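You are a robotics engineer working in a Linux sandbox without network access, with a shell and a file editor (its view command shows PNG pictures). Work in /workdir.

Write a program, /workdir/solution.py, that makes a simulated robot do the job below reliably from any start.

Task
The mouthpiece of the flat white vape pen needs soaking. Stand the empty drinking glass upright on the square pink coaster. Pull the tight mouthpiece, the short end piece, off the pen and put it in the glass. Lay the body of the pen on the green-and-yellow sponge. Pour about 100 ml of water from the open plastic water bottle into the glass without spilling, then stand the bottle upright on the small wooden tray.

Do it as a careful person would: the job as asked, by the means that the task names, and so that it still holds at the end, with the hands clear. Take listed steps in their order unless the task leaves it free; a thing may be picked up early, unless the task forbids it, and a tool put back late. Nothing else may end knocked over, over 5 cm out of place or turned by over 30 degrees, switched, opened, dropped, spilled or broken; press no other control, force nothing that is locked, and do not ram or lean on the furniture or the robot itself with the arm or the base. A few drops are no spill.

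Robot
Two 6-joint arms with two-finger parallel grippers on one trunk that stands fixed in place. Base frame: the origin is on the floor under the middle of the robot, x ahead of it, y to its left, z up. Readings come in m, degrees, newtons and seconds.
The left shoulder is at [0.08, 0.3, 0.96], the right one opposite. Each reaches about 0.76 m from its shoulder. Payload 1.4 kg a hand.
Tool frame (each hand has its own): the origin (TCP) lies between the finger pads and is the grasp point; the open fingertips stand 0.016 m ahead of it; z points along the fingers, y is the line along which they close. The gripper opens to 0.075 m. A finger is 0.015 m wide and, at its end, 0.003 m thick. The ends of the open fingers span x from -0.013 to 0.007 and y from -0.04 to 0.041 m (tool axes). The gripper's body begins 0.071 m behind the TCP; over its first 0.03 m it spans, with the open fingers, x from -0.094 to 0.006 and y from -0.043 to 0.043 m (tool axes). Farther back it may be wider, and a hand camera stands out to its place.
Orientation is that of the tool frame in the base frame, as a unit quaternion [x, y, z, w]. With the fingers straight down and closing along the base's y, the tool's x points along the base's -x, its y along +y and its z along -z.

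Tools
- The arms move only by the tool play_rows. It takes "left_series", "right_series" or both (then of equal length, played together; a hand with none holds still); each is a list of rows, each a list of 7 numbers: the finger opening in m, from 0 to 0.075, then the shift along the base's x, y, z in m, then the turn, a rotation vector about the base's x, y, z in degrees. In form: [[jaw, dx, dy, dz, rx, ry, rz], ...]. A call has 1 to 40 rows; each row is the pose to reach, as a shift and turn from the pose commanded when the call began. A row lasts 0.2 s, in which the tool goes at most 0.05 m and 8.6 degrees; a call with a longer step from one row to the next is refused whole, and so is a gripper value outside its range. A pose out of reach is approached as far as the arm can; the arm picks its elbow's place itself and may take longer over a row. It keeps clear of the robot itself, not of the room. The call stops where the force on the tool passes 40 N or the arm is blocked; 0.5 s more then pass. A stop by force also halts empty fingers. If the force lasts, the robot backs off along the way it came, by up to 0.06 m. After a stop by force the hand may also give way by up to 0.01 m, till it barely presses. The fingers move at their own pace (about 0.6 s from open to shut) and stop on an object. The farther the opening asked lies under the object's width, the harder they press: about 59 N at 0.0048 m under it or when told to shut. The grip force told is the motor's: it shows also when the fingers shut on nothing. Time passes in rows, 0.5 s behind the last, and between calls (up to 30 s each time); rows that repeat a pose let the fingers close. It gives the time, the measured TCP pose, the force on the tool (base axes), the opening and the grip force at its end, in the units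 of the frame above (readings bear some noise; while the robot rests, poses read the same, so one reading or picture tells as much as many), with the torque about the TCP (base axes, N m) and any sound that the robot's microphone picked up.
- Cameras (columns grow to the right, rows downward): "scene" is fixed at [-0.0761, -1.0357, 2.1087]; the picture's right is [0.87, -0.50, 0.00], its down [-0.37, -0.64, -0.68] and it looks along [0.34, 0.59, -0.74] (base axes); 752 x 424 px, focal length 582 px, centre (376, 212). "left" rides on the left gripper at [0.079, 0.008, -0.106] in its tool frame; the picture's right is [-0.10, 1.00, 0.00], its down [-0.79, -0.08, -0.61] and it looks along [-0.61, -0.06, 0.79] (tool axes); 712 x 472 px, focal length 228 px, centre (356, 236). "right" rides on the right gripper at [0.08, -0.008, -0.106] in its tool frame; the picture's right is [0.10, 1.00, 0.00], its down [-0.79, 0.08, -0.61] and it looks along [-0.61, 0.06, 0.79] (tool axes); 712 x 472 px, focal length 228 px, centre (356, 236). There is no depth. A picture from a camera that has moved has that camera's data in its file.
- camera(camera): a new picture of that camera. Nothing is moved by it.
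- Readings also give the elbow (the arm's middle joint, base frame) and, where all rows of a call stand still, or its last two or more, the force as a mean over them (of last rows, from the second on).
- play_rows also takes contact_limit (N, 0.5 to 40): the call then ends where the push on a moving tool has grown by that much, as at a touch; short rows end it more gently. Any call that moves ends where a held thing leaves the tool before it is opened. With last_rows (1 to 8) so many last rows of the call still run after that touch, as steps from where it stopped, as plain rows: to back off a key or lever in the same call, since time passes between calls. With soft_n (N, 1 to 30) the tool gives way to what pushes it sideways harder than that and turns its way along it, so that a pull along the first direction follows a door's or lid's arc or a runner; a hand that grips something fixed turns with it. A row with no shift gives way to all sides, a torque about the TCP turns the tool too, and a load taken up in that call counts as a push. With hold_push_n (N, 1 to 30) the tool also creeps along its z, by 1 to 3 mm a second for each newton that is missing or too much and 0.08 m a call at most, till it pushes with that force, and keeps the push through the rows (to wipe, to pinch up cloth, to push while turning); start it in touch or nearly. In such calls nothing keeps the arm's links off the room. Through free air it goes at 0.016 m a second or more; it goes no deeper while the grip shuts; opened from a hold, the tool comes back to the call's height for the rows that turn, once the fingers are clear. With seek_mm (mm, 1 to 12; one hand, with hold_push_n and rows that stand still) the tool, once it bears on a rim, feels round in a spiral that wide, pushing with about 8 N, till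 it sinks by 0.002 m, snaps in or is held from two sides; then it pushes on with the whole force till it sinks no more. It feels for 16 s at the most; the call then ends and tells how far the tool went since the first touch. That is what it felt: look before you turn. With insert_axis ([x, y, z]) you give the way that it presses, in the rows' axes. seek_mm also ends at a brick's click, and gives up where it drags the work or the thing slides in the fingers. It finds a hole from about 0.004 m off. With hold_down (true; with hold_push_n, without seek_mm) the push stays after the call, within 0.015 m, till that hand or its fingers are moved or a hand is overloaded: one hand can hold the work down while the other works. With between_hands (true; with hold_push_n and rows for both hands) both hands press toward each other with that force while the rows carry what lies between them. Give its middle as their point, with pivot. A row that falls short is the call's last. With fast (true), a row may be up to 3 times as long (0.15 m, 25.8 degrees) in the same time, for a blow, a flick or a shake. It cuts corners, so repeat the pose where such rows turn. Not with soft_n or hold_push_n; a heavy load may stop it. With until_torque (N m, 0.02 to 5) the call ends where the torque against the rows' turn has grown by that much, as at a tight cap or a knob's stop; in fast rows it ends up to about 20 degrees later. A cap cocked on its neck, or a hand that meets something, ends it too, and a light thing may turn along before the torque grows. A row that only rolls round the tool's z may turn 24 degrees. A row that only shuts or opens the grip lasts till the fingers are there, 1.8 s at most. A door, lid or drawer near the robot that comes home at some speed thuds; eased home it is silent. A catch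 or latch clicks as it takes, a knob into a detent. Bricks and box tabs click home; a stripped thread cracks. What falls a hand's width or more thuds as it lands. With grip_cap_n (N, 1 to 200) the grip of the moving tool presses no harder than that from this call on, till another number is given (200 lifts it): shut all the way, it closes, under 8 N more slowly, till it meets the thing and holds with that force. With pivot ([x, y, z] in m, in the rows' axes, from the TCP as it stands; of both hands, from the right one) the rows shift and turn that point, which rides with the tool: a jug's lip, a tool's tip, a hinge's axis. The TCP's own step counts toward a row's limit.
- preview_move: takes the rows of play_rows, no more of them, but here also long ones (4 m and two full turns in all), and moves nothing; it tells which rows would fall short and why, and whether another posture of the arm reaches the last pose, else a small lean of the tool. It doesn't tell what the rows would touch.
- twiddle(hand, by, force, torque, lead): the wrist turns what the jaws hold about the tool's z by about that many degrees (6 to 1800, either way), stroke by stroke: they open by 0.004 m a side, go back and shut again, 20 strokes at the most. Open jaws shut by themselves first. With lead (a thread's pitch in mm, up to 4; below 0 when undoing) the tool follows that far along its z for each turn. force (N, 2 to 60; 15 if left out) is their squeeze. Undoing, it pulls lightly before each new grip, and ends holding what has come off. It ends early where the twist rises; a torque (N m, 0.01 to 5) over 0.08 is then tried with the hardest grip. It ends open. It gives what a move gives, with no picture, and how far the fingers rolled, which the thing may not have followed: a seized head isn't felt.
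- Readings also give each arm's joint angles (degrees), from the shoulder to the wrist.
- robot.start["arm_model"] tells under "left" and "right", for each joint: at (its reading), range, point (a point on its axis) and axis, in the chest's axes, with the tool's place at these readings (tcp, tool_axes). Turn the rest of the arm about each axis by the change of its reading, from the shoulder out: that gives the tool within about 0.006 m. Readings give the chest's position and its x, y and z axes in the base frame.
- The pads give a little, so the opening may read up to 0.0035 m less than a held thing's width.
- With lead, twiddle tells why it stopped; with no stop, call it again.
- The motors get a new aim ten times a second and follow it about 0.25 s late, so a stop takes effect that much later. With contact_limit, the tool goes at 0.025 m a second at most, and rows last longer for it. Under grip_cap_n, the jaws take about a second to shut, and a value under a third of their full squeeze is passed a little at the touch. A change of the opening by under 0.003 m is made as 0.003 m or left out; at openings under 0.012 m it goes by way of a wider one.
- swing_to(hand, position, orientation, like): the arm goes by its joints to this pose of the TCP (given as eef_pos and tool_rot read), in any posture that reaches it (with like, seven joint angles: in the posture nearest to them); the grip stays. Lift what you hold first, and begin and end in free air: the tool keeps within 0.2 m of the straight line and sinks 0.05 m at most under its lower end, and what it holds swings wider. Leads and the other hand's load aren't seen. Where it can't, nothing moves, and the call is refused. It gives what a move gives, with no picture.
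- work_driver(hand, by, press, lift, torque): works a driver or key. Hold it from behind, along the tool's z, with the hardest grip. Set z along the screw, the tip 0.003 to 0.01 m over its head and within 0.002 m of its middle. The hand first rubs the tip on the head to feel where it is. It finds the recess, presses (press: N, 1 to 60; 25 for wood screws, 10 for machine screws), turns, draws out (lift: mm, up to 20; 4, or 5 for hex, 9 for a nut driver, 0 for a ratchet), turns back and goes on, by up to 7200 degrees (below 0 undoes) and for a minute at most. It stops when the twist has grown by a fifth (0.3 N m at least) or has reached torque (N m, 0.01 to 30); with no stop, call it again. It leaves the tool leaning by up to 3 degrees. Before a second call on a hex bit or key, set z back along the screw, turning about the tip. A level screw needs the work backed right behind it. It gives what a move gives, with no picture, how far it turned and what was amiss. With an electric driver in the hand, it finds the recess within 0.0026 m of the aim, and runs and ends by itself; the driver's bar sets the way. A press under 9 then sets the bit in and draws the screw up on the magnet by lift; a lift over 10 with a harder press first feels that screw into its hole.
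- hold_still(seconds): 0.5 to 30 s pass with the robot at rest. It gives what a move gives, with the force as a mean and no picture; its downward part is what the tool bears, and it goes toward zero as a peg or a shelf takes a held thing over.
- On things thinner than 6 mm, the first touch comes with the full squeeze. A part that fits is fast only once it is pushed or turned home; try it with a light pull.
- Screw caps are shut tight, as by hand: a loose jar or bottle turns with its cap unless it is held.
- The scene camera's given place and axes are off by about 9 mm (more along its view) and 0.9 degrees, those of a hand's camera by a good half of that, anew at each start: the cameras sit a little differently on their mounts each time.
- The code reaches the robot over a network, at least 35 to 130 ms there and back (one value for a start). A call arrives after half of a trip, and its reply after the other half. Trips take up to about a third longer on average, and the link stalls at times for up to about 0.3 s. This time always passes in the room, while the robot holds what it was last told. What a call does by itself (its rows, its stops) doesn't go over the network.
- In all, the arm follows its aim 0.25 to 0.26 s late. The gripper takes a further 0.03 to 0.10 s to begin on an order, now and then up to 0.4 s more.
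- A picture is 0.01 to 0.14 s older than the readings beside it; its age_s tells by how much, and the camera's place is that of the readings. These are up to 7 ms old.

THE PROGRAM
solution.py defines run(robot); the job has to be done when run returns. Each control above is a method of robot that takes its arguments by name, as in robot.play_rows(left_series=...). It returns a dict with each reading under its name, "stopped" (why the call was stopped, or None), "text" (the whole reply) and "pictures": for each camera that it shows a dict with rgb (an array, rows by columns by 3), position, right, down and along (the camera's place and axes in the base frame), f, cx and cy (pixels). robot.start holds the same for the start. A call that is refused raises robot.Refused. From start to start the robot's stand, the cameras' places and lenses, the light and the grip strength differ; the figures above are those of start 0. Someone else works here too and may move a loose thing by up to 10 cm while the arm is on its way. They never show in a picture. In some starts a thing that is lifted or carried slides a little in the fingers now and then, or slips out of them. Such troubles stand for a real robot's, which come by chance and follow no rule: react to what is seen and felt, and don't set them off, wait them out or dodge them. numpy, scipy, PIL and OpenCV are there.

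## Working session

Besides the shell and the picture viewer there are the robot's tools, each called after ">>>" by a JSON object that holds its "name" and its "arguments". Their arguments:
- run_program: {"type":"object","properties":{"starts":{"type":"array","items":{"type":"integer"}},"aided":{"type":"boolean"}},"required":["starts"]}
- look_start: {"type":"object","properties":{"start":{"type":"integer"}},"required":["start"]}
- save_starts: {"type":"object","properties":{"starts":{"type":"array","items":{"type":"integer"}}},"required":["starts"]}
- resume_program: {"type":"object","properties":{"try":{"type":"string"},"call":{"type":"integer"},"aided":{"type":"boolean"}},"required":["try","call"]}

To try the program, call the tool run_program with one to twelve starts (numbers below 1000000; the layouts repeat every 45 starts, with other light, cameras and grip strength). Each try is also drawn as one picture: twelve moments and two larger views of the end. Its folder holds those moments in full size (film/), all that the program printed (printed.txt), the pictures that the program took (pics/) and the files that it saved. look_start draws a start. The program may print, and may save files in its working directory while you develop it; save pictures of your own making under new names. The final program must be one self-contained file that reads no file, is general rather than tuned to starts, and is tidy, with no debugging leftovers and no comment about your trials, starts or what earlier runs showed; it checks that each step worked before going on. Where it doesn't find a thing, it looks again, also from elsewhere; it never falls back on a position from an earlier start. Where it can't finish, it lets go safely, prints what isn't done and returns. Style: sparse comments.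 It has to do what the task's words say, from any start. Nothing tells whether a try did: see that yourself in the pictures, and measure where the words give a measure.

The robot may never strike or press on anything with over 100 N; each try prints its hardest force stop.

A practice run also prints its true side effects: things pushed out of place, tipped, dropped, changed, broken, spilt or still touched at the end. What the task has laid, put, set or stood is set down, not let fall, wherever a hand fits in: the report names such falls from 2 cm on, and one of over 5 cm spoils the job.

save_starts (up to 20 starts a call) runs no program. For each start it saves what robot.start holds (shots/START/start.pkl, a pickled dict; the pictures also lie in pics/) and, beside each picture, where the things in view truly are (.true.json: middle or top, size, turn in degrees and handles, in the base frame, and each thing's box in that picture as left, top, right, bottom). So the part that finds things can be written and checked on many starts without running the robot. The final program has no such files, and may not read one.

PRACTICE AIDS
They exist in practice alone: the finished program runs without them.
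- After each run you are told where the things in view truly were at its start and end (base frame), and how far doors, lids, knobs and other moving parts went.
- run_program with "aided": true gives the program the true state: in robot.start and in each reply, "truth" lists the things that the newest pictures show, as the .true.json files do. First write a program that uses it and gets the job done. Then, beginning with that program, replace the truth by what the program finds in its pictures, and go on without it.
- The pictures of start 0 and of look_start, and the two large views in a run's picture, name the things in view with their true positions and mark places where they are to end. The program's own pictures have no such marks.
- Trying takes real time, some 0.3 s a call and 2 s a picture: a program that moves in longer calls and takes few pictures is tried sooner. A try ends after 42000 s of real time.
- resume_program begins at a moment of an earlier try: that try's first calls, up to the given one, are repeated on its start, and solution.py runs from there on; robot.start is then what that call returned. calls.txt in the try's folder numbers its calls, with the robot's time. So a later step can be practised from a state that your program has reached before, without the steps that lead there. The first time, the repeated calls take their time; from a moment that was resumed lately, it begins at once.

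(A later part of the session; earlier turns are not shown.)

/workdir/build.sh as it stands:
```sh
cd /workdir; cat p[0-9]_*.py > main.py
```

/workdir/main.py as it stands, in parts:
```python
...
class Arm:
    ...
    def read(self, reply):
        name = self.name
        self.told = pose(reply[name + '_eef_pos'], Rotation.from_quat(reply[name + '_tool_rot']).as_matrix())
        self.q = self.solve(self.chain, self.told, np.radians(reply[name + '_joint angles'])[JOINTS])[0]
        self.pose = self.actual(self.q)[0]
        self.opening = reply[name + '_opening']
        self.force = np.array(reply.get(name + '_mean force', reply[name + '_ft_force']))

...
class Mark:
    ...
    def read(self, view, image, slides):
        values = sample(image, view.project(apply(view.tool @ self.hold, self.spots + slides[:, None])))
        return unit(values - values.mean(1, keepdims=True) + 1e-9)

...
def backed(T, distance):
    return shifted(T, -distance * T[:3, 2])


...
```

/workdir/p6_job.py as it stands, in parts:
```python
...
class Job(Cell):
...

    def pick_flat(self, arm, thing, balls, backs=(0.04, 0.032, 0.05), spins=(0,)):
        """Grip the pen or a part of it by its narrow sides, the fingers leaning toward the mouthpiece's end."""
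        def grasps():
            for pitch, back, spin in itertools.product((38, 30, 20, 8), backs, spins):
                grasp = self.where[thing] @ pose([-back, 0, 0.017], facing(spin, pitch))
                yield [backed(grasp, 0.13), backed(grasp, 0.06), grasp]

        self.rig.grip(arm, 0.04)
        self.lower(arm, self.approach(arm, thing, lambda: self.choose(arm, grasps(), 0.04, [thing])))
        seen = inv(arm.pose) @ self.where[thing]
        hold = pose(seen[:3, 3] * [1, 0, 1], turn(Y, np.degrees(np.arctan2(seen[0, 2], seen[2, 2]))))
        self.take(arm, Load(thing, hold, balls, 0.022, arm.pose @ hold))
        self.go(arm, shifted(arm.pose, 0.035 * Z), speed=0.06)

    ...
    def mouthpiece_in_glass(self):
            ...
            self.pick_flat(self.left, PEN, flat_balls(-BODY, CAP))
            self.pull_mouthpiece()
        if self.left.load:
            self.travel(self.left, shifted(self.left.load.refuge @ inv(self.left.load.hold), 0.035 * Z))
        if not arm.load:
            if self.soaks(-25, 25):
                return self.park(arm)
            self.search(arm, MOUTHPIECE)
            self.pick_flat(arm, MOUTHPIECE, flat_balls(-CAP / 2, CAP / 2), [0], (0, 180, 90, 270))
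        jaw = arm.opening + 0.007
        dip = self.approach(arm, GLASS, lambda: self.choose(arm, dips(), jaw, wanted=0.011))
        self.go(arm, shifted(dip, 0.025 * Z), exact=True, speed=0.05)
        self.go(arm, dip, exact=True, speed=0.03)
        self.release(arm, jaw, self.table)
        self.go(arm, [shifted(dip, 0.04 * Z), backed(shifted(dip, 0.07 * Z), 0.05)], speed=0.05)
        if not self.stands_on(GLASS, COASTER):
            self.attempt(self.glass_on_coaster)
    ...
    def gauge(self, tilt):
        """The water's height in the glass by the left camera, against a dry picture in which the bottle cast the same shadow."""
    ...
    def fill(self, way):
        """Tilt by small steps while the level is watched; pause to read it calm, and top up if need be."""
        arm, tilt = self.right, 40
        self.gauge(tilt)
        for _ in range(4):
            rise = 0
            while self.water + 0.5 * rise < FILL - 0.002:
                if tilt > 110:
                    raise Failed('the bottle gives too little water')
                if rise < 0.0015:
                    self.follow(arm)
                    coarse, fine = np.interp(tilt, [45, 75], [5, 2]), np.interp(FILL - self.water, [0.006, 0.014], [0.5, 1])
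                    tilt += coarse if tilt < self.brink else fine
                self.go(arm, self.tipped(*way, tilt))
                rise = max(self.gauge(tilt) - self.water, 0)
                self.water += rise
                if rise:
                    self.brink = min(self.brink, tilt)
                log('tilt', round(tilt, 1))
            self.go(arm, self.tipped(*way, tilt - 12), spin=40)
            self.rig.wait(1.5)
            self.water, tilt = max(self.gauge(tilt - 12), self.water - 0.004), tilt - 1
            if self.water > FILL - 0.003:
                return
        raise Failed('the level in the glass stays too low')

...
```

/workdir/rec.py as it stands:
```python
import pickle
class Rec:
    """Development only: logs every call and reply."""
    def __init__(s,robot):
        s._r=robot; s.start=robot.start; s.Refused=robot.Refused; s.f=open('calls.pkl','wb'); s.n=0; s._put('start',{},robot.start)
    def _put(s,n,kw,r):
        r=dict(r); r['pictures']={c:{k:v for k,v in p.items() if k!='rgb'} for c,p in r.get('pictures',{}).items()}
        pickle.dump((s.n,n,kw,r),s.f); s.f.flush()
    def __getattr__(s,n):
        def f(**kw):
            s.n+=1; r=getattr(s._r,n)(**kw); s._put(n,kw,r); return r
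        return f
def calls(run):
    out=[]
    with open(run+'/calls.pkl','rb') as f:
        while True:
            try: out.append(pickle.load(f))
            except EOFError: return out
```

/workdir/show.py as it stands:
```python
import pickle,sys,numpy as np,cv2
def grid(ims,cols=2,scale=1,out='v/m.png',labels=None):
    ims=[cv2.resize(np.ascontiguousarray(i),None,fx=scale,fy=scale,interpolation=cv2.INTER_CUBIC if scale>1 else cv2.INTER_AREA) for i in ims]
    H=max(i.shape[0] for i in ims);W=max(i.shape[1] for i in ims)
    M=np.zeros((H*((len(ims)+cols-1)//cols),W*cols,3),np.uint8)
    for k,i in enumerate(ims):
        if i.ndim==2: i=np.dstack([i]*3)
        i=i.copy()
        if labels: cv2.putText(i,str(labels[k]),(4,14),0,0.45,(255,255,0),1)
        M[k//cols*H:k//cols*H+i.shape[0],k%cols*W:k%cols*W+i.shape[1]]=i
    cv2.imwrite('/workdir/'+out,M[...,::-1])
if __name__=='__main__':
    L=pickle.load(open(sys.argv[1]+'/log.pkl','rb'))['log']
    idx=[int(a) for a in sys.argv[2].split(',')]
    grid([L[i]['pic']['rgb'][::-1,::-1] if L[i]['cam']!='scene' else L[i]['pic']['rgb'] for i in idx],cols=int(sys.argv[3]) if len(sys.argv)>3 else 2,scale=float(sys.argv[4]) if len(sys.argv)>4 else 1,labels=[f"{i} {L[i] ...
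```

```bash
cd /workdir; cat p4_find.py
```

```text
# ---------------------------------------------------------------- things

BODY, CAP = 0.083, 0.025  # lengths of the pen's body and of its mouthpiece
PAD = 0.032  # height of the sponge
FLOOR = 0.012  # thickness of the glass's base


def coloured(hue, strength):
    def cue(view):
        off = np.angle(view.tint * np.exp(-1j * np.radians(hue)), deg=True)
        vivid = np.interp(np.abs(view.tint) / strength, [0, 1, 2.8, 4], [0, 1, 1, 0])
        return (vivid * np.exp(-(off / 28) ** 2) * (view.shade > -2.1)).astype(np.float32)
    return cue


def thin_lines(view):
    return np.tanh(cv2.morphologyEx(view.shade, cv2.MORPH_BLACKHAT, np.ones((5, 5), np.uint8)) / 0.25)


def pale(view):
    """Brightness, with all that is dark or coloured, and what borders on it, blanked out."""
    blank = cv2.dilate(np.uint8((np.abs(view.tint) > 0.2) | (view.shade < -1.6)), np.ones((3, 3), np.uint8))
    return np.where(blank, -9, view.shade)


def circle(radius, z=0, count=36):
    angles = np.linspace(0, 2 * np.pi, count, endpoint=False)
    return np.c_[radius * np.cos(angles), radius * np.sin(angles), np.full(count, z)]


def lattice(*axes):
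    return np.stack(np.meshgrid(*axes, indexing='ij'), -1)


def rectangle(back, front, width, margin):
    """Pairs of points just inside and outside a rectangle's sides."""
    corners = np.array([(back, -width / 2, 0), (front, -width / 2, 0), (front, width / 2, 0), (back, width / 2, 0)])
    pairs = []
    for a, b in zip(corners, np.roll(corners, -1, 0)):
        spots = a + np.linspace(0.15, 0.85, int(3 + 80 * np.linalg.norm(b - a)))[:, None] * (b - a)
        inward = np.cross(Z, unit(b - a))
        pairs.append(np.stack([spots + margin * inward, spots - margin * inward], 1))
    return np.concatenate(pairs)


def respond(step, contrast):
    """How well a step in a cue fits the contrast expected: it saturates, and far too strong a step is something else."""
    return np.tanh(step / contrast) * (step < 9 * contrast)


class Thing:
    """How a thing looks: pairs of points round a level face of it, with its cue stronger at the first of each pair."""
    guesses = 3

    def __init__(self, name, height, cue, pairs, period, least, bulk, contrast=1, free=(1, 1, 0, 0, 0, 1)):
        self.name, self.height, self.cue, self.pairs, self.free = name, height, cue, pairs, free
        self.period, self.least, self.bulk = period, least, np.reshape(bulk, (-1, 3))
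        self.contrast = np.broadcast_to(contrast, len(pairs(1))).astype(np.float32)

    def moved(self, old, new):
        """How far two places of the thing are apart; a degree of turn counts as a millimetre."""
        turned = wrap(heading(new[:3, 0]) - heading(old[:3, 0]), self.period) if self.period else 0
        return max(np.linalg.norm((new - old)[:2, 3]), 0.001 * abs(turned))

    def patterns(self, chart):
        """What a rough search looks for: a map, a pair of points on it, and the contrast between them."""
        return zip(itertools.repeat(chart), self.pairs(1.6), self.contrast)

    def search(self, views, centre, reach, step=0.002):
        """The likeliest poses on a level map round centre."""
        pad = int(np.linalg.norm(self.pairs(2), axis=2).max() / step) + 2
        size = 2 * np.round(np.array(reach) / step).astype(int) + 1
        xs, ys = (c + step * (np.arange(n + 2 * pad) - n // 2 - pad) for c, n in zip(centre, size))
        grid = lattice(xs, ys, centre[2] + self.height)[:, :, 0]
        total, weight = 0, 1e-6
        for view in views:
            pixels = view.project(grid)
            seen = sample(view.free, pixels) / np.square(grid - view.camera[:3, 3]).sum(2)
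            total, weight = total + seen * sample(self.cue(view), pixels), weight + seen
        angles = np.arange(0, self.period or 1, 5)
        turns, scores = matrix(np.outer(np.radians(angles), Z)), np.zeros((len(angles), *size), np.float32)
        for chart, pair, contrast in self.patterns(np.where(weight > 1e-3, total / weight, np.nan).astype(np.float32)):
            for score, R in zip(scores, turns):
                ends = [chart[a:a + size[0], b:b + size[1]] for a, b, _ in pad + np.round(pair @ R.T / step).astype(int)]
                score += np.nan_to_num(respond(ends[0] - ends[1], contrast))
        peaks = np.argwhere(scores == ndimage.maximum_filter(scores, 9, mode=('wrap', 'nearest', 'nearest')))
        peaks = peaks[np.argsort(-scores[tuple(peaks.T)])[:self.guesses]]
        return [pose([xs[i + pad], ys[j + pad], centre[2]], turn(Z, angles[k])) for k, i, j in peaks]

    def find(self, views, centre, reach, expected=None):
        """The best matching pose near centre, or None; the expected pose gets the benefit of the doubt."""
        place, quality = max((self.fit(views, start) for start in self.search(views, centre, reach)), key=lambda fit: fit[1])
        if expected is not None:
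            near = self.fit(views, expected)
            place, quality = near if near[1] > 0.88 * quality else (place, quality)
        return place if quality > self.least else None

    def seen(self, view, place):
        """The pairs where a camera sees the thing's edges, in the thing's axes."""
        return self.pairs(1) + self.height * Z

    def fit(self, views, start, free=None):
        """Refine a pose by the free shifts and turns in its own axes; gives it and how well it matches."""
        sights = [(view, self.seen(view, start).reshape(-1, 3)) for view in views]
        sights = [(view, points, self.cue(view)) for view, points in sights
                  if sample(view.free, view.project(apply(start, points))).mean() > 0.3]
        if not sights:
            return start, 0

        def measure(trials):
            turns, total, weight = matrix(trials[:, 3:]).transpose(0, 2, 1), 0, 0
            for view, points, cue in sights:
                moved = apply(start, points @ turns + trials[:, None, :3])
                pixels = view.project(moved)
                values, seen = sample(cue, pixels), sample(view.free, pixels)
                seen = seen[:, ::2] * seen[:, 1::2] / np.square(moved[0].mean(0) - view.camera[:3, 3]).sum()
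                total, weight = total + seen * respond(values[:, ::2] - values[:, 1::2], self.contrast), weight + seen
            return (total / np.maximum(weight, 1e-6)).sum(1) / np.maximum((weight > 0).sum(1), 0.6 * len(self.contrast))

        best, quality = climb(measure, np.zeros(6), np.multiply(free or self.free, [0.002] * 3 + [0.035] * 3))
        return start @ pose(best[:3], matrix(best[3:])), quality


class Box(Thing):
    """Of one colour all over, so its outline runs along the foot of the near sides and the top of the far ones."""

    def seen(self, view, place):
        pairs = self.pairs(1)
        far = ((pairs[:, 1] - pairs[:, 0]) * (apply(inv(place), view.camera[:3, 3]) - pairs[:, 0])).sum(1) < 0
        return pairs + self.bulk[:, 2].max() * far[:, None, None] * Z


def rim_pairs(scale):
    return np.concatenate([np.stack([circle(0.0385), circle(0.0385 + side * 0.003 * scale)], 1) for side in (1, -1)])


def ring_pairs(scale):
    return np.concatenate([np.stack([circle(0.0145, count=16), circle(0.0145 + out, up, 16)], 1)
                           for out, up in ((0.012, 0), (0, 0.012), (0, -0.012))])


def label_pairs(scale):
    """The neck ring and the label's green band, seen along x."""
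    sides = [[(-0.004, side * 0.029, z), (-0.004, side * 0.033, z)] for side in (1, -1) for z in np.linspace(0.062, 0.071, 8)]
    hem = [[0.031 * level(angle) + z * Z for z in (0.061, 0.057)] for angle in np.linspace(130, 230, 20)]
    return np.concatenate([ring_pairs(scale) + 0.195 * Z, sides, hem])


class Pen(Thing):
    """White on white, so its faint outline is backed by the dark charging port at its rear and by the mouthpiece's seam."""
    guesses = 12

    def __init__(self, name, front):
        port = [[(-BODY, y + aside, up - 0.003), (-BODY, y, -0.003)] for y in np.linspace(-0.003, 0.003, 5)
                for aside, up in ((0, 0.0035), (0, -0.0035), (np.copysign(0.008, y) - y, 0))]
        self.front = front
        super().__init__(name, 0.009, lambda view: view.shade, lambda scale: np.concatenate([self.outline(0.002 * scale), port]),
                         360, 0.4, slab(BODY, 0.022, 0.012) - BODY / 2 * X, [0.08] * len(self.outline(0)) + [0.3] * len(port))

    def outline(self, margin):
        return rectangle(-BODY, self.front, 0.021, margin)

    def patterns(self, chart):
        lines = -cv2.morphologyEx(np.nan_to_num(chart), cv2.MORPH_BLACKHAT, np.ones((5, 5), np.uint8))
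        seam = [[(x, y, 0), (0, y, 0)] for x in (-0.005, 0.005) for y in np.linspace(-0.008, 0.008, 7 if self.front else 0)]
        edges = list(np.stack([self.outline(0.004)[:, 0], self.outline(0.0015)[:, 1]], 1)) + seam
        return [(chart, pair, 0.08) for pair in self.outline(0.003)] + [(lines, np.array(pair), 0.04) for pair in edges]

    def fit(self, views, start, free=None):
        place, quality = super().fit(views, start, free)
        top = apply(place, lattice(np.arange(-8, 9), np.arange(-7, 8, 2), 11.5)[:, :, 0] / 1000)
        steep = [view for view in views if unit((view.camera - place)[:3, 3])[2] > 0.7]
        profiles = [sample(view.shade, view.project(top)).mean(1) for view in steep if sample(view.free, view.project(top)).all()]
        if self.front and profiles:
            grooves = [(np.minimum(profile[:-8], profile[8:]) - profile[4:-4]).max() for profile in profiles]
            quality *= 0.6 + 0.4 * np.tanh(max(np.percentile(grooves, 70), 0) / 0.08)
        return place, quality


def slab(length, width, height):
    return lattice(np.linspace(-length / 2, length / 2, 12), np.linspace(-width / 2, width / 2, 9), height)


def bottle_radius(height):
    return np.interp(height, [0.125, 0.185, 0.195, 0.21], [0.032, 0.014, 0.016, 0.012])


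def glass_radius(height):
    return np.interp(height, [0, 0.092], [0.033, 0.04])


COASTER = Thing('coaster', 0.002, coloured(20, 0.14), lambda s: rectangle(-0.045, 0.045, 0.09, 0.004), 90, 0.2, slab(0.1, 0.1, 0))
SPONGE = Thing('sponge', 0.029, coloured(213, 0.3), lambda s: rectangle(-0.045, 0.045, 0.06, 0.006), 180, 0.3, slab(0.09, 0.06, PAD))
TRAY = Box('tray', 0.008, coloured(-52, 0.4), lambda s: rectangle(-0.06, 0.06, 0.08, 0.003 * s), 180, 0.3, slab(0.12, 0.08, 0.012))
GLASS = Thing('glass', 0.091, thin_lines, rim_pairs, 0, 0.2, [circle(glass_radius(h), h, 60) for h in np.linspace(0, 0.092, 24)],
              free=(1, 1, 1, 0, 0, 0))
BOTTLE = Thing('bottle', 0.195, coloured(-72, 0.7), ring_pairs, 0, 0.1, [circle(bottle_radius(h), h, 20) for h in np.linspace(0, 0.213, 18)],
               free=(1, 1, 0, 0, 0, 0))
LABEL = Thing('label', 0, lambda view: BOTTLE.cue(view) + coloured(-141, 0.6)(view), label_pairs, 0, 0.2, [], free=(1, 1, 1, 0, 0, 0))
PEN, PEN_BODY = Pen('pen', CAP), Pen('body of the pen', 0)
MOUTHPIECE = Thing('mouthpiece', 0.009, pale, lambda s: rectangle(-CAP / 2, CAP / 2, 0.021, 0.002 * s), 180, 0.77, [], 0.08)
THINGS = (COASTER, SPONGE, TRAY, GLASS, BOTTLE, PEN)


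def seen_along(view, place):
    """A round thing's place, turned so that its x points away from the camera."""
    return pose(place[:3, 3], turn(Z, heading(place[:3, 3] - view.camera[:3, 3])))


def by_label(view, place):
    """The bottle's place with its distance settled by the label, which the thin neck ring leaves open."""
    ray = unit(apply(place, BOTTLE.height * Z) - view.camera[:3, 3])
    fits = [(*LABEL.fit([view], shifted(seen_along(view, place), step * ray)), step) for step in (0, 0.012, -0.012)]
    closer, quality, _ = max(fits, key=lambda fit: fit[1] - 4 * abs(fit[2]))
    return closer if quality > 0.25 else place


class Mark:
    """A pattern on a held thing as the hand's camera saw it at the grip; it shows how the thing has slid since."""

    def __init__(self, cue, spots, view, hold):
        self.cue, self.hold, self.slide = cue, hold, np.zeros(3)
        self.spots = spots[sample(view.free, view.project(apply(view.tool @ hold, spots))) > 0]
        self.pattern = self.read(view, self.image(view, 1), self.slide[None])[0]

    def image(self, view, blur):
        return cv2.GaussianBlur((self.cue(view) * view.free).astype(np.float32), (0, 0), blur)

    def read(self, view, image, slides):
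        values = sample(image, view.project(apply(view.tool @ self.hold, self.spots + slides[:, None])))
        return unit(values - values.mean(1, keepdims=True) + 1e-9)

    def find(self, view):
        """The thing's pose in the tool's axes, how far it has slid, and how well the pattern matches there."""
        grid = lattice(np.arange(-0.024, 0.017, 0.004), 0, np.arange(-0.051, 0.016, 0.003)).reshape(-1, 3)
        rough, image = grid[(self.read(view, self.image(view, 2.5), grid) @ self.pattern).argmax()], self.image(view, 1)
        near, far = (climb(lambda slides: self.read(view, image, slides) @ self.pattern, start, [step, 0, step])
                     for start, step in ((self.slide, 0.0005), (rough, 0.002)))
        self.slide, quality = far if far[1] > near[1] + 0.08 else near
        return self.hold @ pose(self.slide), np.linalg.norm(self.slide), quality


FOOT_MARK = thin_lines, np.vstack([circle(radius, 0.012, 60) for radius in np.arange(0.025, 0.037, 0.001)])
LABEL_MARK = (lambda view: np.tanh(-3 * (view.tint.real + view.tint.imag)),
              np.array([0.031 * level(angle) + z * Z for angle in range(130, 231, 4) for z in np.arange(0.052, 0.114, 0.0015)]))


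def table_height(points):
    """The lowest crowded layer among the points in front of the robot."""
    heights = points[points[:, 0] < 0.95, 2]
    levels = np.arange(0.6, 0.9, 0.001)
    crowd = (np.abs(heights - levels[:, None]) < 0.005).sum(1)
    return np.median(heights[np.abs(heights - levels[np.argmax(crowd > 0.6 * crowd.max())]) < 0.008])


def dark_clutter(views, table):
    """Places over the table that look black from all sides and don't float."""
    grid = lattice(np.arange(0.25, 0.85, 0.008), np.arange(-0.6, 0.6, 0.008), table + np.arange(0.006, 0.12, 0.008))
    seen = dark = 0
    for view in views:
        pixels = view.project(grid)
        free = sample(view.free, pixels).astype(int)
        seen, dark = seen + free, dark + free * (sample(view.shade, pixels) < -1.1)
    black = (seen >= 4) & (dark >= 0.9 * seen)
    black[:np.argmax((dark < 0.5 * seen)[:, :, 0].mean(1) > 0.5) + 1] = False
    return grid[black & (np.cumsum(~black, 2) < 7)]


def is_wet(view, dry, foot):
    """Whether water has dulled the pink of the coaster under the glass since the dry picture."""
    change = (view.tint - dry.tint).astype(np.complex64)
    pixels = view.project(foot + np.array([circle(radius, FLOOR) for radius in np.linspace(0.01, 0.028, 7)]))
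    return np.median(np.hypot(*(sample(cv2.GaussianBlur(part, (0, 0), 1.2), pixels) for part in (change.real, change.imag)))) > 0.028


def water_level(view, dry, foot):
    """Up to what height the glass's far wall has turned darker and bluer than in the dry picture, and how clear that edge is."""
    change = view.tint - dry.tint
    cue = ((dry.shade - view.shade) / 0.3 + (change.imag - change.real) / 0.08).astype(np.float32)
    heights = np.arange(FLOOR, 0.075, 0.0005)
    arc = np.array([level(heading(foot - view.camera[:3, 3]) + angle) for angle in range(-60, 61, 5)])
    wall = foot + (glass_radius(heights) - 0.002)[:, None, None] * arc + heights[:, None, None] * Z
    profile = np.clip(np.median(sample(cue, view.project(wall)), 1), -0.5, 1.5)
    edges = np.convolve(profile, np.repeat([-1, 1], 6) / 6, 'valid')
    return heights[6 + edges.argmax()], edges.max()


def holds_mouthpiece(view, foot):
    """Whether something white lies on the glass's floor, over the pink of the coaster."""
    pixels = view.project(foot + np.array([circle(radius, 0.021) for radius in np.linspace(0.004, 0.027, 9)]))
    pink = sample((view.tint * np.exp(-1j * np.radians(20))).real.astype(np.float32), pixels)
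    shade, seen = sample(view.shade, pixels), sample(view.free, pixels) > 0
    white = (pink < 0.4 * np.percentile(pink[seen], 75)) & (shade > np.percentile(shade[seen], 25) + 0.2)
    return white[seen].mean()


def lies_on_sponge(view, body, sponge):
    """Whether the pen's body hides the sponge's green where it should lie."""
    green = SPONGE.cue(view)
    covered = sample(green, view.project(apply(body, slab(0.05, 0.012, 0.012)[:, :, 0] - BODY / 2 * X)))
    around = sample(green, view.project(apply(sponge, slab(0.08, 0.05, PAD)[:, :, 0])))
    return covered.mean() / np.percentile(around, 80)
```

```bash
cd /workdir; cat p3_calib.py; cat devrun.py; cat rep.py
```

```text
# ---------------------------------------------------------------- pictures

def finger_outline(side, opening):
    return (FINGER + [0, opening / 2, 0]) * [1, side, 1]


class View:
    """A hand camera's picture together with the arm's state."""

    def __init__(self, arm, picture):
        self.arm, self.q, self.opening = arm, arm.q, arm.opening
        self.rgb = picture['rgb']
        self.f, self.centre = picture['f'], np.array([picture['cx'], picture['cy']]) - 0.5
        smooth = cv2.GaussianBlur(self.rgb.astype(np.float32), (0, 0), 0.6) + 6
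        bright = smooth.sum(2)
        logs = np.log(smooth / np.median(smooth[bright >= np.percentile(bright, 70)], 0))
        self.shade, self.tint = logs.mean(2), (logs[..., 0] - logs[..., 1]) + 1j * (logs[..., 2] - logs[..., 1])
        self.locate()

    def locate(self):
        self.tool = self.arm.actual(self.q)[0]
        self.camera = self.tool @ self.arm.mount
        hidden = np.zeros(self.rgb.shape[:2], np.uint8)
        body = list(itertools.product((-0.09, 0.007), (-0.05, 0.05), (-0.061, -0.09)))
        motor = list(itertools.product((-0.07, -0.02), (-0.033, 0.033), (-0.07, -0.16)))
        for part in [body, motor] + [np.vstack([finger_outline(side, self.opening), [
                (x, side * (self.opening / 2 + y), -0.065) for x in (-0.09, 0.007) for y in (0, 0.027)]]) for side in (1, -1)]:
            corners = self.project(apply(self.tool, part))
            cv2.fillConvexPoly(hidden, cv2.convexHull(np.round(corners).astype(np.int32)), 1)
        self.free = 1 - cv2.dilate(hidden, np.ones((5, 5), np.uint8))
        self.free[:2] = self.free[-2:] = self.free[:, :2] = self.free[:, -2:] = 0

    def project(self, points):
        local = (points - self.camera[:3, 3]) @ self.camera[:3, :3]
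        depth = local[..., 2:]
        return np.where(depth > 0.005, local[..., :2] / np.maximum(depth, 0.005) * self.f + self.centre, -1e4)

    def rays(self, pixels):
        flat = (np.asarray(pixels) - self.centre) / self.f
        return unit(np.concatenate([flat, np.ones_like(flat[..., :1])], -1)) @ self.camera[:3, :3].T


def sample(image, pixels):
    """Bilinear lookup; zero outside the picture."""
    flat = pixels.astype(np.float32).reshape(-1, pixels.shape[-2], 2)
    return cv2.remap(image, flat, None, cv2.INTER_LINEAR).reshape(pixels.shape[:-1])


def along(line, count):
    """Evenly spread points on each piece of a polyline, with their directions."""
    line = np.asarray(line, float)
    share = (np.arange(count) + 0.5)[:, None, None] / count
    step = np.diff(line, axis=0)
    return (line[:-1] + share * step).reshape(-1, 3), np.tile(unit(step), (count, 1))


def climb(score, start, steps, rounds=12):
    """Pattern search for the best parameters; score takes rows of them."""
    best, steps = np.array(start, float), np.array(steps, float)
    grid = np.array(list(itertools.product(*[(0, -1, 1) if step else (0,) for step in steps])))
    for _ in range(rounds):
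        trials = best + grid * steps
        scores = score(trials)
        best, steps = trials[scores.argmax()], steps * (0.9 if scores.argmax() else 0.5)
    return best, scores.max()


# ---------------------------------------------------------------- calibration

def fit_mount(arm, views):
    """Shift the camera on its mount until the open fingers appear where they are seen."""
    view = views[0]
    points, normals = [], []
    for side in (1, -1):
        spots, directions = along(finger_outline(side, view.opening)[:6], 6)
        a, b = (view.project(apply(view.tool, p)) for p in (spots, spots + 0.001 * directions))
        points.append(spots)
        normals.append(side * unit(b - a)[:, ::-1] * [-1, 1])
    points, normals = np.vstack(points), np.vstack(normals)

    def score(shifts, reach):
        pixels = view.project(apply(view.tool, points - shifts[:, None]))
        steps = [sample(v.shade, pixels + reach * normals) - sample(v.shade, pixels - reach * normals) for v in views]
        return np.tanh(np.maximum(steps, 0)).mean((0, 2))

    grid = np.array(list(itertools.product(np.arange(-0.022, 0.0221, 0.002), repeat=3)))
    rough = grid[score(grid, 3).argmax()]
    shift, quality = climb(lambda shifts: score(shifts, 1.2), rough, [0.0015] * 3)
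    if quality > 0.15:
        arm.mount = shifted(arm.mount, shift)
    return quality > 0.15


def feature_tracks(views):
    """Spots seen in several pictures: for each sighting its view, its track and its pixel."""
    sift = cv2.SIFT_create(1500, contrastThreshold=0.02, enable_precise_upscale=True)
    features = []
    for view in views:
        grey = np.uint8(255 * (view.rgb.mean(2) / 255) ** 0.7)
        keys, codes = sift.detectAndCompute(grey, cv2.erode(view.free, np.ones((15, 15), np.uint8)))
        features.append((np.array([key.pt for key in keys]), np.sqrt(codes / codes.sum(1, keepdims=True))))
    first = np.cumsum([0] + [len(pixels) for pixels, _ in features])
    links = []
    for i, j in itertools.combinations(range(len(views)), 2):
        alike = features[i][1] @ features[j][1].T
        a, b = np.arange(len(alike)), alike.argmax(1)
        best, mutual = alike[a, b], alike.argmax(0)[b] == a
        alike[a, b] = 0
        keep = mutual & (1 - best < 0.56 * (1 - alike.max(1)))
        a, b = a[keep], b[keep]
        if len(a) < 20:
            continue
        flat = [(features[k][0][n] - views[k].centre) / views[k].f for k, n in ((i, a), (j, b))]
        agree = cv2.findEssentialMat(*flat, np.eye(3), cv2.USAC_MAGSAC, 0.999, 1.5 / views[i].f)[1]
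        if agree is not None and agree.sum() >= 20:
            links.append(np.c_[first[i] + a, first[j] + b][agree.ravel() > 0])
    if not links:
        raise Failed('the pictures share no features to calibrate on')
    links = np.vstack(links)
    graph = sparse.coo_matrix((np.ones(len(links)), links.T), shape=(first[-1], first[-1]))
    track = sparse.csgraph.connected_components(graph, directed=False)[1]
    seen_in = np.repeat(np.arange(len(views)), np.diff(first))
    sightings = np.bincount(track)
    distinct = np.bincount(np.unique(np.c_[track, seen_in], axis=0)[:, 0])
    keep = ((sightings >= 3) & (sightings == distinct))[track]
    return seen_in[keep], np.unique(track[keep], return_inverse=True)[1], np.vstack([p for p, _ in features])[keep]


def block_rows(blocks, column, width):
    """Sparse matrix with one block in each row of blocks."""
    return sparse.bsr_matrix((blocks, column, np.arange(len(blocks) + 1)),
                             shape=(len(blocks) * blocks.shape[1], width * blocks.shape[2])).tocsr()


def calibrate(arms, views):
    """Bundle adjustment for the joints' zero offsets and the cameras' mounts; gives the room's points and the error."""
    mount_spread = [0.0005 if fit_mount(arm, [v for v in views if v.arm is arm]) else 0.005 for arm in arms]
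    for view in views:
        view.locate()
    seen_in, track, pixels = feature_tracks(views)
    f, count = views[0].f, track.max() + 1
    flat = (pixels - views[0].centre) / f
    mounts = [arm.mount for arm in arms]
    # Unknowns of an arm: joint offsets, flex, its camera's turn and shift, its shift at home. Of a picture: the joints' play.
    spread = np.concatenate([np.repeat([0.012, 0.05, 0.003, 0.007, s, 0.002], [3, 3, 6, 3, 3, 3]) for s in mount_spread]
                            + [[0.0015] * 6 * len(views)])
    guess, points = np.zeros(len(spread)), None
    for tolerance in (40, 30, 20, 10, 5, 3, 2, 1.5, 1, 1, 0.7, 0.7, 0.7, 0.7):
        for arm, mount, own in zip(arms, mounts, guess[:21 * len(arms)].reshape(-1, 21).copy()):
            arm.offset, arm.flex, arm.base = own[:6], own[6:12], np.eye(4)
            arm.mount = pose(own[15:18], matrix(own[12:15])) @ mount
            arm.base = pose(own[18:] + (arm.tool - arm.actual(arm.home)[0])[:3, 3])
        cameras, effect = np.zeros((len(views), 4, 4)), np.zeros((len(views), 6, len(guess)))
        for k, view in enumerate(views):
            arm = view.arm
            own, play = 21 * arms.index(arm), 21 * len(arms) + 6 * k
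            tool, pivots, axes = arm.actual(view.q, guess[play:play + 6])
            cameras[k] = tool @ arm.mount
            joints = np.c_[axes, np.cross(axes, cameras[k, :3, 3] - pivots)]
            at_home = np.c_[0 * axes, np.cross(arm.axes, arm.tool[:3, 3] - arm.points)]
            R = tool[:3, :3].T
            effect[k, :, own:own + 21] = np.vstack([
                joints - at_home, joints * arm.burden(view.q)[:, None] - at_home * arm.burden(arm.home)[:, None],
                np.c_[R, np.cross(R, cameras[k, :3, 3] - tool[:3, 3])], np.c_[0 * R, R], np.eye(6)[3:]]).T
            effect[k, :, play:play + 6] = joints.T
        R, eye = cameras[seen_in, :3, :3], cameras[seen_in, :3, 3]
        if points is None:
            rays = unit(np.einsum('nij,nj->ni', R, np.c_[flat, np.ones(len(flat))]))
            points = np.array([ndimage.mean(c, track, range(count)) for c in (eye + 0.5 * rays).T]).T
        offsets = points[track] - eye
        local = np.einsum('nji,nj->ni', R, offsets)
        depth = np.maximum(local[:, 2:], 0.03)
        miss = f * (local[:, :2] / depth - flat)
        error = np.linalg.norm(miss, axis=1)
        weight = 2 * (local[:, 2] > 0.05) / np.hypot(1, error / tolerance) * np.where(error > 6 * tolerance, 0.05, 1)
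        slope = np.concatenate([np.tile(np.eye(2), (len(flat), 1, 1)), -(local[:, :2] / depth)[..., None]], 2)
        by_point = (f * weight / depth[:, 0])[:, None, None] * slope @ R.transpose(0, 2, 1)
        Jc = block_rows(np.concatenate([np.cross(by_point, offsets[:, None]), -by_point], 2), seen_in, len(views))
        Jp = block_rows(by_point, track, count)
        normal = np.tile(100 * np.eye(3), (count, 1, 1))
        np.add.at(normal, track, by_point.transpose(0, 2, 1) @ by_point)
        loose, link = block_rows(inv(normal), np.arange(count), count), Jc.T @ Jp
        miss, effect = (miss * weight[:, None]).ravel(), effect.reshape(-1, len(guess))
        step = -np.linalg.solve(effect.T @ (Jc.T @ Jc - link @ loose @ link.T).toarray() @ effect + np.diag(spread ** -2),
                                effect.T @ (Jc.T @ miss - link @ (loose @ (Jp.T @ miss))) + guess / spread ** 2)
        points = points - (loose @ (Jp.T @ miss + link.T @ (effect @ step))).reshape(-1, 3)
        guess += step
    for arm in arms:
        arm.pose = arm.actual(arm.q)[0]
    for view, camera in zip(views, cameras):
        view.locate()
        view.camera = camera
    return points[ndimage.maximum(error, track, range(count)) < 1], np.median(error)
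"""Development only: runs main.run with logging."""
import resource,sys,time,traceback,pickle,numpy as np
import main as m
from rec import Rec
np.set_printoptions(precision=1,suppress=True,linewidth=200)
def fmt(T): return '(%.0f %.0f %.0f h%.0f)'%(*(1000*T[:3,3]),m.heading(T[:3,0]))
def go(robot,body=None):
    R=Rec(robot); f=open('log.txt','w'); VIEWS=[]; S={}
    def log(*a): print(f'[{R.n}]',*a,file=f,flush=True)
    m.log=log
    def wrap(cls,name,after):
        old=getattr(cls,name)
        def new(self,*a,**k):
            r=old(self,*a,**k); after(self,r,*a,**k); return r
        setattr(cls,name,new)
    Q=[]
    def dump():
        j=S["job"]; loads=[a.load for a in j.rig.arms]
        for a in j.rig.arms: a.load=None
        pickle.dump((j.rig.arms,VIEWS,{t.name:T for t,T in j.where.items()},{k:v for k,v in j.__dict__.items() if isinstance(v,(float,np.ndarray))}),open('views.pkl','wb'))
        for a,l in zip(j.rig.arms,loads): a.load=l
    wrap(m.Thing,'fit',lambda s,r,*a,**k:Q.append(round(float(r[1]),2)))
    def found(s,r,views,*a,**k): log('find',s.name,len(views),None if r is None else fmt(r),sorted(Q)[::-1][:4]); Q.clear()
    wrap(m.Thing,'find',found)
    def looked(s,v,arm):
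        v.n=R.n; w=object.__new__(m.View); w.__dict__.update({k:x for k,x in v.__dict__.items() if k not in('rgb','shade','tint','free')}); VIEWS.append(w); v.twin=w
        if hasattr(S['job'],'clutter') and S['job'].clutter is not None and R.n%10<2: dump()
    wrap(m.Rig,'look',looked)
    LAG=[]
    def moved(s,r,routes,**k):
        if S['job'].table is None: return
        for arm,g in routes.items():
            n=len(g) if isinstance(g,list) else 1; g=g[-1] if isinstance(g,list) else g
            log('move',arm.name[0],n,(1000*arm.pose[:3,3]).round(),'off',1000*(arm.pose-g)[:3,3],'%.1f'%m.gap(arm.pose,g)[1],'F',arm.force.round(),'o%.1f'%(1000*arm.opening),(r or '')[:150])
    wrap(m.Rig,'move',moved)
    wrap(m.Rig,'grip',lambda s,r,arm,*a,**k:log('grip',arm.name[0],a,'o%.1f'%(1000*arm.opening),(1000*arm.pose[:3,3]).round(),'F',arm.force.round()))
    wrap(m.Cell,'__init__',lambda s,r,*a:S.update(job=s))
    wrap(m.Cell,'glance',lambda s,r,arm,t:log('glance',t.name,'%.0f'%(1000*r),(1000*s.where[t][:3,3]).round()))
    def marked(s,r,view): log('slide %.0f q%.2f'%(1000*r[1],r[2]),1000*s.slide[[0,2]],0)
    wrap(m.Mark,'find',marked)
    for name in('holds_mouthpiece','lies_on_sponge'):
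        def w(old,name):
            def new(*a): r=old(*a); log(name,round(float(r),4)); return r
            return new
        setattr(m,name,w(getattr(m,name),name))
    oc=m.calibrate
    def cal(arms,views):
        r=oc(arms,views)
        for v in views: v.twin.camera,v.twin.tool=v.camera,v.tool
        log('cal',len(r[0]),round(r[1],2),[np.degrees(a.offset) for a in arms]); return r
    m.calibrate=cal
    try: (body or m.run)(R)
    except Exception: log(traceback.format_exc()); print(traceback.format_exc()[-200:])
    dump(); log('memory',resource.getrusage(resource.RUSAGE_SELF).ru_maxrss//1024)
"""short report of dev runs"""
import sys,re,glob
for run in sorted(glob.glob(f'runs/{sys.argv[1]}_*')):
    L=open(run+'/log.txt').read(); g=lambda p:re.findall(p,L); S=g(r'\[(\d+)\] slide (\d+) q(\S+)')
    print(run[5:],'cal',g(r'cal (\d+ \S+)'),'big glances',[x for x in g(r'\[(\d+)\] glance (.*?) (\d+|inf) ') if float(x[2])>9],
      'REC',[(a,b[-95:-45] if len(b)>95 else b) for a,b in g(r'\[(\d+)\] RECOVER (.*)')],'slides',[(a,int(b),q) for k,(a,b,q) in enumerate(S) if abs(int(b)-int(S[k-1][1] if k else 0))>2 or float(q)<.7],'minq',min([q for a,b,q in S] or [0]),'pull',g(r'pull (\d+)'),'white',g(r'holds_mouthpiece (\S+)'),'sponge',g(r'lies_on_sponge (\S+)'),
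      'rim',g(r'rim (\S+) (\[.*\])')[:1],min(g(r'rim (\S+) ') or [0]),'lev',[round(1000*float(x)) if float(c)>.22 else '?' for x,c,w in g(r'water_level (\S+) (\S+) (\S+)') if w=='True' or float(c)>.5],'dryclar',max([c for x,c,w in g(r'water_level (\S+) (\S+) (\S+)') if w!='True'] or [0]),'tilt',g(r'tilt (\S+)')[-1:],open(run+'/printed.txt').read()[-150:].strip())
```

```bash
cd /workdir; python - <<'E'
s=open('p6_job.py').read()
s=s.replace("""                rise = max(self.gauge(tilt) - self.water, 0)
                self.water += rise
                if rise:
                    self.brink = min(self.brink, tilt)
""","""                rise = max(self.gauge(tilt) - self.water, 0)
                if rise and not self.water:
                    self.brink = tilt
                self.water += rise
""")
s=s.replace("def pick_flat(self, arm, thing, balls, backs=(0.04, 0.032, 0.05), spins=(0,)):","def pick_flat(self, arm, thing, balls, backs=(0.04, 0.032, 0.05), spins=(0,), stations=(0.13, 0.06)):")
s=s.replace("yield [backed(grasp, 0.13), backed(grasp, 0.06), grasp]","yield [backed(grasp, far) for far in stations] + [grasp]")
s=s.replace("[0], (0, 180, 90, 270))","[0], (0, 180, 90, 270), [0.12])")
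open('p6_job.py','w').write(s)
E
sh build.sh; cp sol_hack.py solution.py; grep -n "stations" p6_job.py
```

```text
130:    def pick_flat(self, arm, thing, balls, backs=(0.04, 0.032, 0.05), spins=(0,), stations=(0.13, 0.06)):
135:                yield [backed(grasp, far) for far in stations] + [grasp]
```

>>> {"name": "run_program", "arguments": {"starts": [31,33], "aided": true}}

```text
start 31: the program ran to its end; ended at 206 s after 130 calls; force stops 0; side effects: none; picture: runs/028_start31/film.png
truly, at the start (base frame, m): drinking glass middle [0.53, -0.22, 0.796], turned -90.0 degrees; coaster middle [0.66, -0.1, 0.752], turned -90.0 degrees; vape pen middle [0.509, 0.282, 0.756], turned 68.0 degrees; vape mouthpiece middle [0.559, 0.262, 0.756], turned 68.0 degrees; sponge middle [0.5, -0.09, 0.766]; water bottle middle [0.67, -0.26, 0.856], turned -90.0 degrees; wooden tray middle [0.53, -0.35, 0.756], turned 0.0 degrees; end of the coiled cable middle [0.446, 0.368, 0.756], turned -79.0 degrees; studio headphones middle [0.532, 0.095, 0.792], turned -66.0 degrees; headphone cable middle [0.443, 0.3, 0.655]; chequered mouse pad middle [0.584, 0.522, 0.751], turned -91.0 degrees; B5 piano key middle [0.705, 0.306, 0.792], turned to -0.0 degrees (shut 0.0, open 3.0); A5 piano key middle [0.706, 0.331, 0.792], turned to -0.0 degrees (shut 0.0, open 3.0); computer mouse middle [0.554, 0.563, 0.763], turned -89.0 degrees; G5 piano key middle [0.707, 0.357, 0.792], turned to -0.0 degrees (shut 0.0, open 3.0); C6 piano key middle [0.714, 0.285, 0.792], turned to -0.0 degrees (shut 0.0, open 3.0)
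truly, at the end (base frame, m): drinking glass middle [0.663, -0.096, 0.8], turned -85.0 degrees; coaster middle [0.66, -0.1, 0.752], turned -90.0 degrees; vape pen middle [0.509, 0.276, 0.756], turned 68.0 degrees; vape mouthpiece middle [0.597, -0.204, 0.756], turned -58.0 degrees; sponge middle [0.5, -0.09, 0.766]; water bottle middle [0.67, -0.26, 0.856], turned -90.0 degrees; wooden tray middle [0.53, -0.35, 0.756], turned 0.0 degrees; end of the coiled cable middle [0.446, 0.368, 0.756], turned -79.0 degrees; studio headphones middle [0.532, 0.095, 0.792], turned -66.0 degrees; headphone cable middle [0.443, 0.3, 0.655]; B5 piano key middle [0.705, 0.306, 0.792], turned to -0.0 degrees (shut 0.0, open 3.0); A5 piano key middle [0.706, 0.331, 0.792], turned to -0.0 degrees (shut 0.0, open 3.0); C6 piano key middle [0.714, 0.285, 0.792], turned to -0.0 degrees (shut 0.0, open 3.0)
truly, parts that move: B5 piano key turns from 0 (shut) to 3 (open) degrees: -0 at the start, -0 to -0 on the way, -0 at the end; A5 piano key turns from 0 (shut) to 3 (open) degrees: -0 at the start, -0 to -0 on the way, -0 at the end; G5 piano key turns from 0 (shut) to 3 (open) degrees: -0 at the start, -0 to -0 on the way, -0 at the end; C6 piano key turns from 0 (shut) to 3 (open) degrees: -0 at the start, -0 to -0 on the way, -0 at the end; menu mouse button slides from 0 (shut) to 1 (open) mm: -0 at the start, -0 to -0 on the way, -0 at the end; main mouse button slides from 0 (shut) to 1 (open) mm: -0 at the start, -0 to -0 on the way, -0 at the end; E5 piano key turns from 0 (shut) to 3 (open) degrees: -0 at the start, -0 to -0 on the way, -0 at the end; F5 piano key turns from 0 (shut) to 3 (open) degrees: -0 at the start, -0 to -0 on the way, -0 at the end
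/workdir/runs/028_start31
Not done: putting the mouthpiece in the glass, laying the pen's body on the sponge, pouring the water, standing the bottle on the tray (the mouthpiece is not to be seen)

start 33: the program ran to its end; ended at 390 s after 361 calls; force stops 0; side effects: none; picture: runs/028_start33/film.png
truly, at the start (base frame, m): drinking glass middle [0.48, -0.22, 0.796], turned -90.0 degrees; coaster middle [0.61, -0.1, 0.752], turned -90.0 degrees; vape pen middle [0.459, 0.282, 0.756], turned 68.0 degrees; vape mouthpiece middle [0.509, 0.262, 0.756], turned 68.0 degrees; sponge middle [0.45, -0.09, 0.766]; water bottle middle [0.62, -0.26, 0.856], turned -90.0 degrees; wooden tray middle [0.48, -0.35, 0.756], turned 0.0 degrees; end of the coiled cable middle [0.396, 0.368, 0.756], turned -79.0 degrees; studio headphones middle [0.482, 0.095, 0.792], turned -66.0 degrees; headphone cable middle [0.393, 0.3, 0.655]; B5 piano key middle [0.655, 0.306, 0.792], turned to -0.0 degrees (shut 0.0, open 3.0); A5 piano key middle [0.656, 0.331, 0.792], turned to -0.0 degrees (shut 0.0, open 3.0); G5 piano key middle [0.657, 0.357, 0.792], turned to -0.0 degrees (shut 0.0, open 3.0); C6 piano key middle [0.664, 0.285, 0.792], turned to -0.0 degrees (shut 0.0, open 3.0); F5 piano key middle [0.657, 0.382, 0.792], turned to -0.0 degrees (shut 0.0, open 3.0); chequered mouse pad middle [0.534, 0.522, 0.751], turned -91.0 degrees
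truly, at the end (base frame, m): drinking glass middle [0.608, -0.1, 0.8], turned -83.0 degrees; coaster middle [0.61, -0.1, 0.752], turned -90.0 degrees; vape pen middle [0.445, -0.093, 0.788], turned -14.0 degrees; sponge middle [0.45, -0.09, 0.766]; water bottle middle [0.657, -0.261, 0.856], turned -44.0 degrees; wooden tray middle [0.48, -0.35, 0.756], turned 0.0 degrees; studio headphones middle [0.482, 0.095, 0.792], turned -66.0 degrees; headphone cable middle [0.393, 0.3, 0.655]; B5 piano key middle [0.655, 0.306, 0.792], turned to -0.0 degrees (shut 0.0, open 3.0); A5 piano key middle [0.656, 0.331, 0.792], turned to -0.0 degrees (shut 0.0, open 3.0); C6 piano key middle [0.664, 0.285, 0.792], turned to -0.0 degrees (shut 0.0, open 3.0); G5 piano key middle [0.657, 0.357, 0.792], turned to -0.0 degrees (shut 0.0, open 3.0); F5 piano key middle [0.657, 0.382, 0.792], turned to -0.0 degrees (shut 0.0, open 3.0); E5 piano key middle [0.659, 0.401, 0.792], turned to -0.0 degrees (shut 0.0, open 3.0); chequered mouse pad middle [0.534, 0.522, 0.751], turned -91.0 degrees; A sharp 5 piano key middle [0.692, 0.316, 0.798], turned to -0.0 degrees (shut 0.0, open 3.0)
truly, parts that move: B5 piano key turns from 0 (shut) to 3 (open) degrees: -0 at the start, -0 to -0 on the way, -0 at the end; A5 piano key turns from 0 (shut) to 3 (open) degrees: -0 at the start, -0 to -0 on the way, -0 at the end; G5 piano key turns from 0 (shut) to 3 (open) degrees: -0 at the start, -0 to -0 on the way, -0 at the end; C6 piano key turns from 0 (shut) to 3 (open) degrees: -0 at the start, -0 to -0 on the way, -0 at the end; F5 piano key turns from 0 (shut) to 3 (open) degrees: -0 at the start, -0 to -0 on the way, -0 at the end; E5 piano key turns from 0 (shut) to 3 (open) degrees: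 -0 at the start, -0 to -0 on the way, -0 at the end; D5 piano key turns from 0 (shut) to 3 (open) degrees: -0 at the start, -0 to -0 on the way, -0 at the end; C5 piano key turns from 0 (shut) to 3 (open) degrees: -0 at the start, -0 to -0 on the way, -0 at the end
/workdir/runs/028_start33
Not done: standing the bottle on the tray (the tray is not to be seen)
```

```bash
cd /workdir; grep -v " move " runs/028_start31/log.txt | tail -40 | cut -c1-220; echo ======; grep -v " move " runs/028_start33/log.txt | grep -v "rim\|water_level\|tilt\|slide" | tail -45 | cut -c1-220
```

```text
[61] find glass 1 (664 -96 752 h18) [0.56, 0.55, 0.15, 0.11]
[61] glance glass 6 [664. -96. 752.]
[62] grip l (0.04,) o39.9 [422. 243. 993.] F [-3.  0. -1.]
[64] find pen 1 (547 264 749 h-23) [0.87, 0.87, 0.54, 0.52]
[64] glance pen 1 [547. 264. 749.]
[66] find pen 1 (546 259 749 h-27) [0.85, 0.85, 0.81, 0.57]
[66] glance pen 6 [546. 259. 749.]
[70] grip l (0, 200) o21.0 [509. 274. 765.] F [-5.  0.  5.]
[72] grip r (0.04,) o39.9 [577. -84. 929.] F [6. 2. 1.]
[77] grip r (0, 200) o10.9 [450.  26. 957.] F [-3. -2.  1.]
[82] pull 15 heard: pop
[86] grip r (0.04,) o39.9 [ 540. -231.  799.] F [0. 0. 0.]
[87] grip r (0,) o0.0 [ 540. -231.  799.] F [ 1.  0. -0.]
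[88] RECOVER the right arm was stopped: its load is gone
[89] grip r (0.037000000000000005,) o37.0 [ 524. -234.  811.] F [ 2.  1. -2.]
[93] find glass 1 (662 -97 752 h18) [0.58, 0.57, 0.1, 0.08]
[93] glance glass 2 [662. -97. 752.]
[94] holds_mouthpiece 0.034
[96] find glass 1 (663 -99 754 h18) [0.53, 0.52, 0.11, 0.1]
[96] glance glass 2 [663. -99. 754.]
[97] holds_mouthpiece 0.0278
[103] find mouthpiece 3 None [0.77, 0.64, 0.6]
[109] find mouthpiece 3 None [0.68, 0.65, 0.58]
[115] find mouthpiece 3 None [0.58, 0.58, 0.56]
[121] find mouthpiece 3 None [0.34, 0.31, 0.31]
[121] Traceback (most recent call last):
  File "/workdir/main.py", line 1440, in run
    job.attempt(steps[0][1])
    ~~~~~~~~~~~^^^^^^^^^^^^^
  File "/workdir/main.py", line 1416, in attempt
    return step()
  File "/workdir/main.py", line 1271, in mouthpiece_in_glass
    self.search(arm, MOUTHPIECE)
    ~~~~~~~~~~~^^^^^^^^^^^^^^^^^
  File "/workdir/main.py", line 982, in search
    raise Failed(f'the {thing.name} is not to be seen')
main.Failed: the mouthpiece is not to be seen

[128] grip l (0.047,) o46.8 [511. 274. 765.] F [-2.  0.  6.]
[130] memory 362
======
[116] glance tray 2 [ 478. -349.  752.]
[118] find bottle 1 (621 -258 752 h0) [0.27, 0.27, 0.15, 0.04]
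[118] glance bottle 1 [ 620. -258.  751.]
[120] find bottle 1 (621 -259 751 h7) [0.39, 0.39, 0.36, 0.35]
[120] glance bottle 2 [ 619. -259.  750.]
[123] grip r (0, 26) o56.0 [ 626. -260.  840.] F [-3.  0.  2.]
[127] find glass 1 (608 -100 753 h20) [0.45, 0.43, 0.43, 0.39]
[127] glance glass 1 [ 608. -100.  753.]
[203] RECOVER fake slip
[208] grip r (0.075,) o74.8 [ 657. -257.  841.] F [-0.  0. -0.]
[210] grip r (0.075,) o74.8 [ 591. -339.  886.] F [ 5. -1. -2.]
[212] find tray 1 (478 -349 752 h0) [0.66, 0.65, 0.51, 0.4]
[212] glance tray 1 [ 478. -349.  752.]
[214] find bottle 1 (655 -260 752 h50) [0.27, 0.27, 0.13, -0.01]
[214] glance bottle 4 [ 654. -259.  751.]
[216] find bottle 1 (656 -260 751 h7) [0.37, 0.37, 0.34, 0.32]
[216] glance bottle 1 [ 655. -260.  750.]
[219] grip r (0, 26) o55.3 [ 660. -260.  841.] F [-4.  0.  2.]
[320] find tray 1 (459 -369 752 h90) [0.4, 0.4, 0.39, 0.39]
[320] glance tray 89 [ 508. -309.  752.]
[326] find tray 3 None [0.27, 0.24, 0.24]
[332] find tray 3 None [0.06, 0.05, 0.04]
[338] find tray 3 None [0.08, 0.07, 0.05]
[344] find tray 3 None [0.08, 0.07, 0.07]
[344] Traceback (most recent call last):
  File "/workdir/main.py", line 1440, in run
    job.attempt(steps[0][1])
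    ~~~~~~~~~~~^^^^^^^^^^^^^
  File "/workdir/main.py", line 1416, in attempt
    return step()
  File "solution.py", line 33, in hack2
    old2(self)
    ~~~~^^^^^^
  File "/workdir/main.py", line 1180, in bottle_on_tray
    if not self.stays(self.left, TRAY):
           ~~~~~~~~~~^^^^^^^^^^^^^^^^^
  File "/workdir/main.py", line 954, in stays
    self.search(arm, thing)
    ~~~~~~~~~~~^^^^^^^^^^^^
  File "/workdir/main.py", line 982, in search
    raise Failed(f'the {thing.name} is not to be seen')
main.Failed: the tray is not to be seen

[358] grip r (0.075,) o74.8 [ 661. -260.  842.] F [0. 0. 0.]
[361] memory 346
```

```bash
cd /workdir; cat lv.py; python lv.py 028_start33 320,322,324,326 2 0.8
```

```text
"""load the views of a dev run"""
import main as m, pickle, glob, cv2, numpy as np, sys
np.set_printoptions(precision=2,suppress=True,linewidth=170)
from show import grid
def load(run):
    arms,V,where,extra=pickle.load(open(run+'/views.pkl','rb'))
    files=[f for f in sorted(glob.glob(run+'/pics/*.png'),key=lambda f:int(f.split('/')[-1].split('_')[0])) if '/000_' not in f and 'scene' not in f]
    out={}
    for v,f in zip(V,files):
        class A: pass
        arm=v.arm; keep=arm.q,arm.opening; arm.q,arm.opening=v.q,v.opening
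        w=m.View(arm,dict(rgb=cv2.imread(f)[...,::-1].copy(),f=v.f,cx=v.centre[0]+.5,cy=v.centre[1]+.5)); arm.q,arm.opening=keep
        w.camera,w.tool,w.n=v.camera,v.tool,v.n; out[v.n]=w
    return arms,out,where,extra
if __name__=='__main__':
    arms,V,where,extra=load(sys.argv[1]); print(list(V)[20:])
    idx=[int(a) for a in sys.argv[2].split(',')]; idx=[list(V)[i] if i<0 else i for i in idx]
    grid([V[i].rgb[::-1,::-1] for i in idx],cols=int(sys.argv[3]),scale=float(sys.argv[4]),labels=[f'{i} {V[i].arm.name}' for i in idx])Traceback (most recent call last):
  File "/workdir/lv.py", line 16, in <module>
    arms,V,where,extra=load(sys.argv[1]); print(list(V)[20:])
                       ~~~~^^^^^^^^^^^^^
  File "/workdir/lv.py", line 6, in load
    arms,V,where,extra=pickle.load(open(run+'/views.pkl','rb'))
                                   ~~~~^^^^^^^^^^^^^^^^^^^^^^^
FileNotFoundError: [Errno 2] No such file or directory: '028_start33/views.pkl'
```

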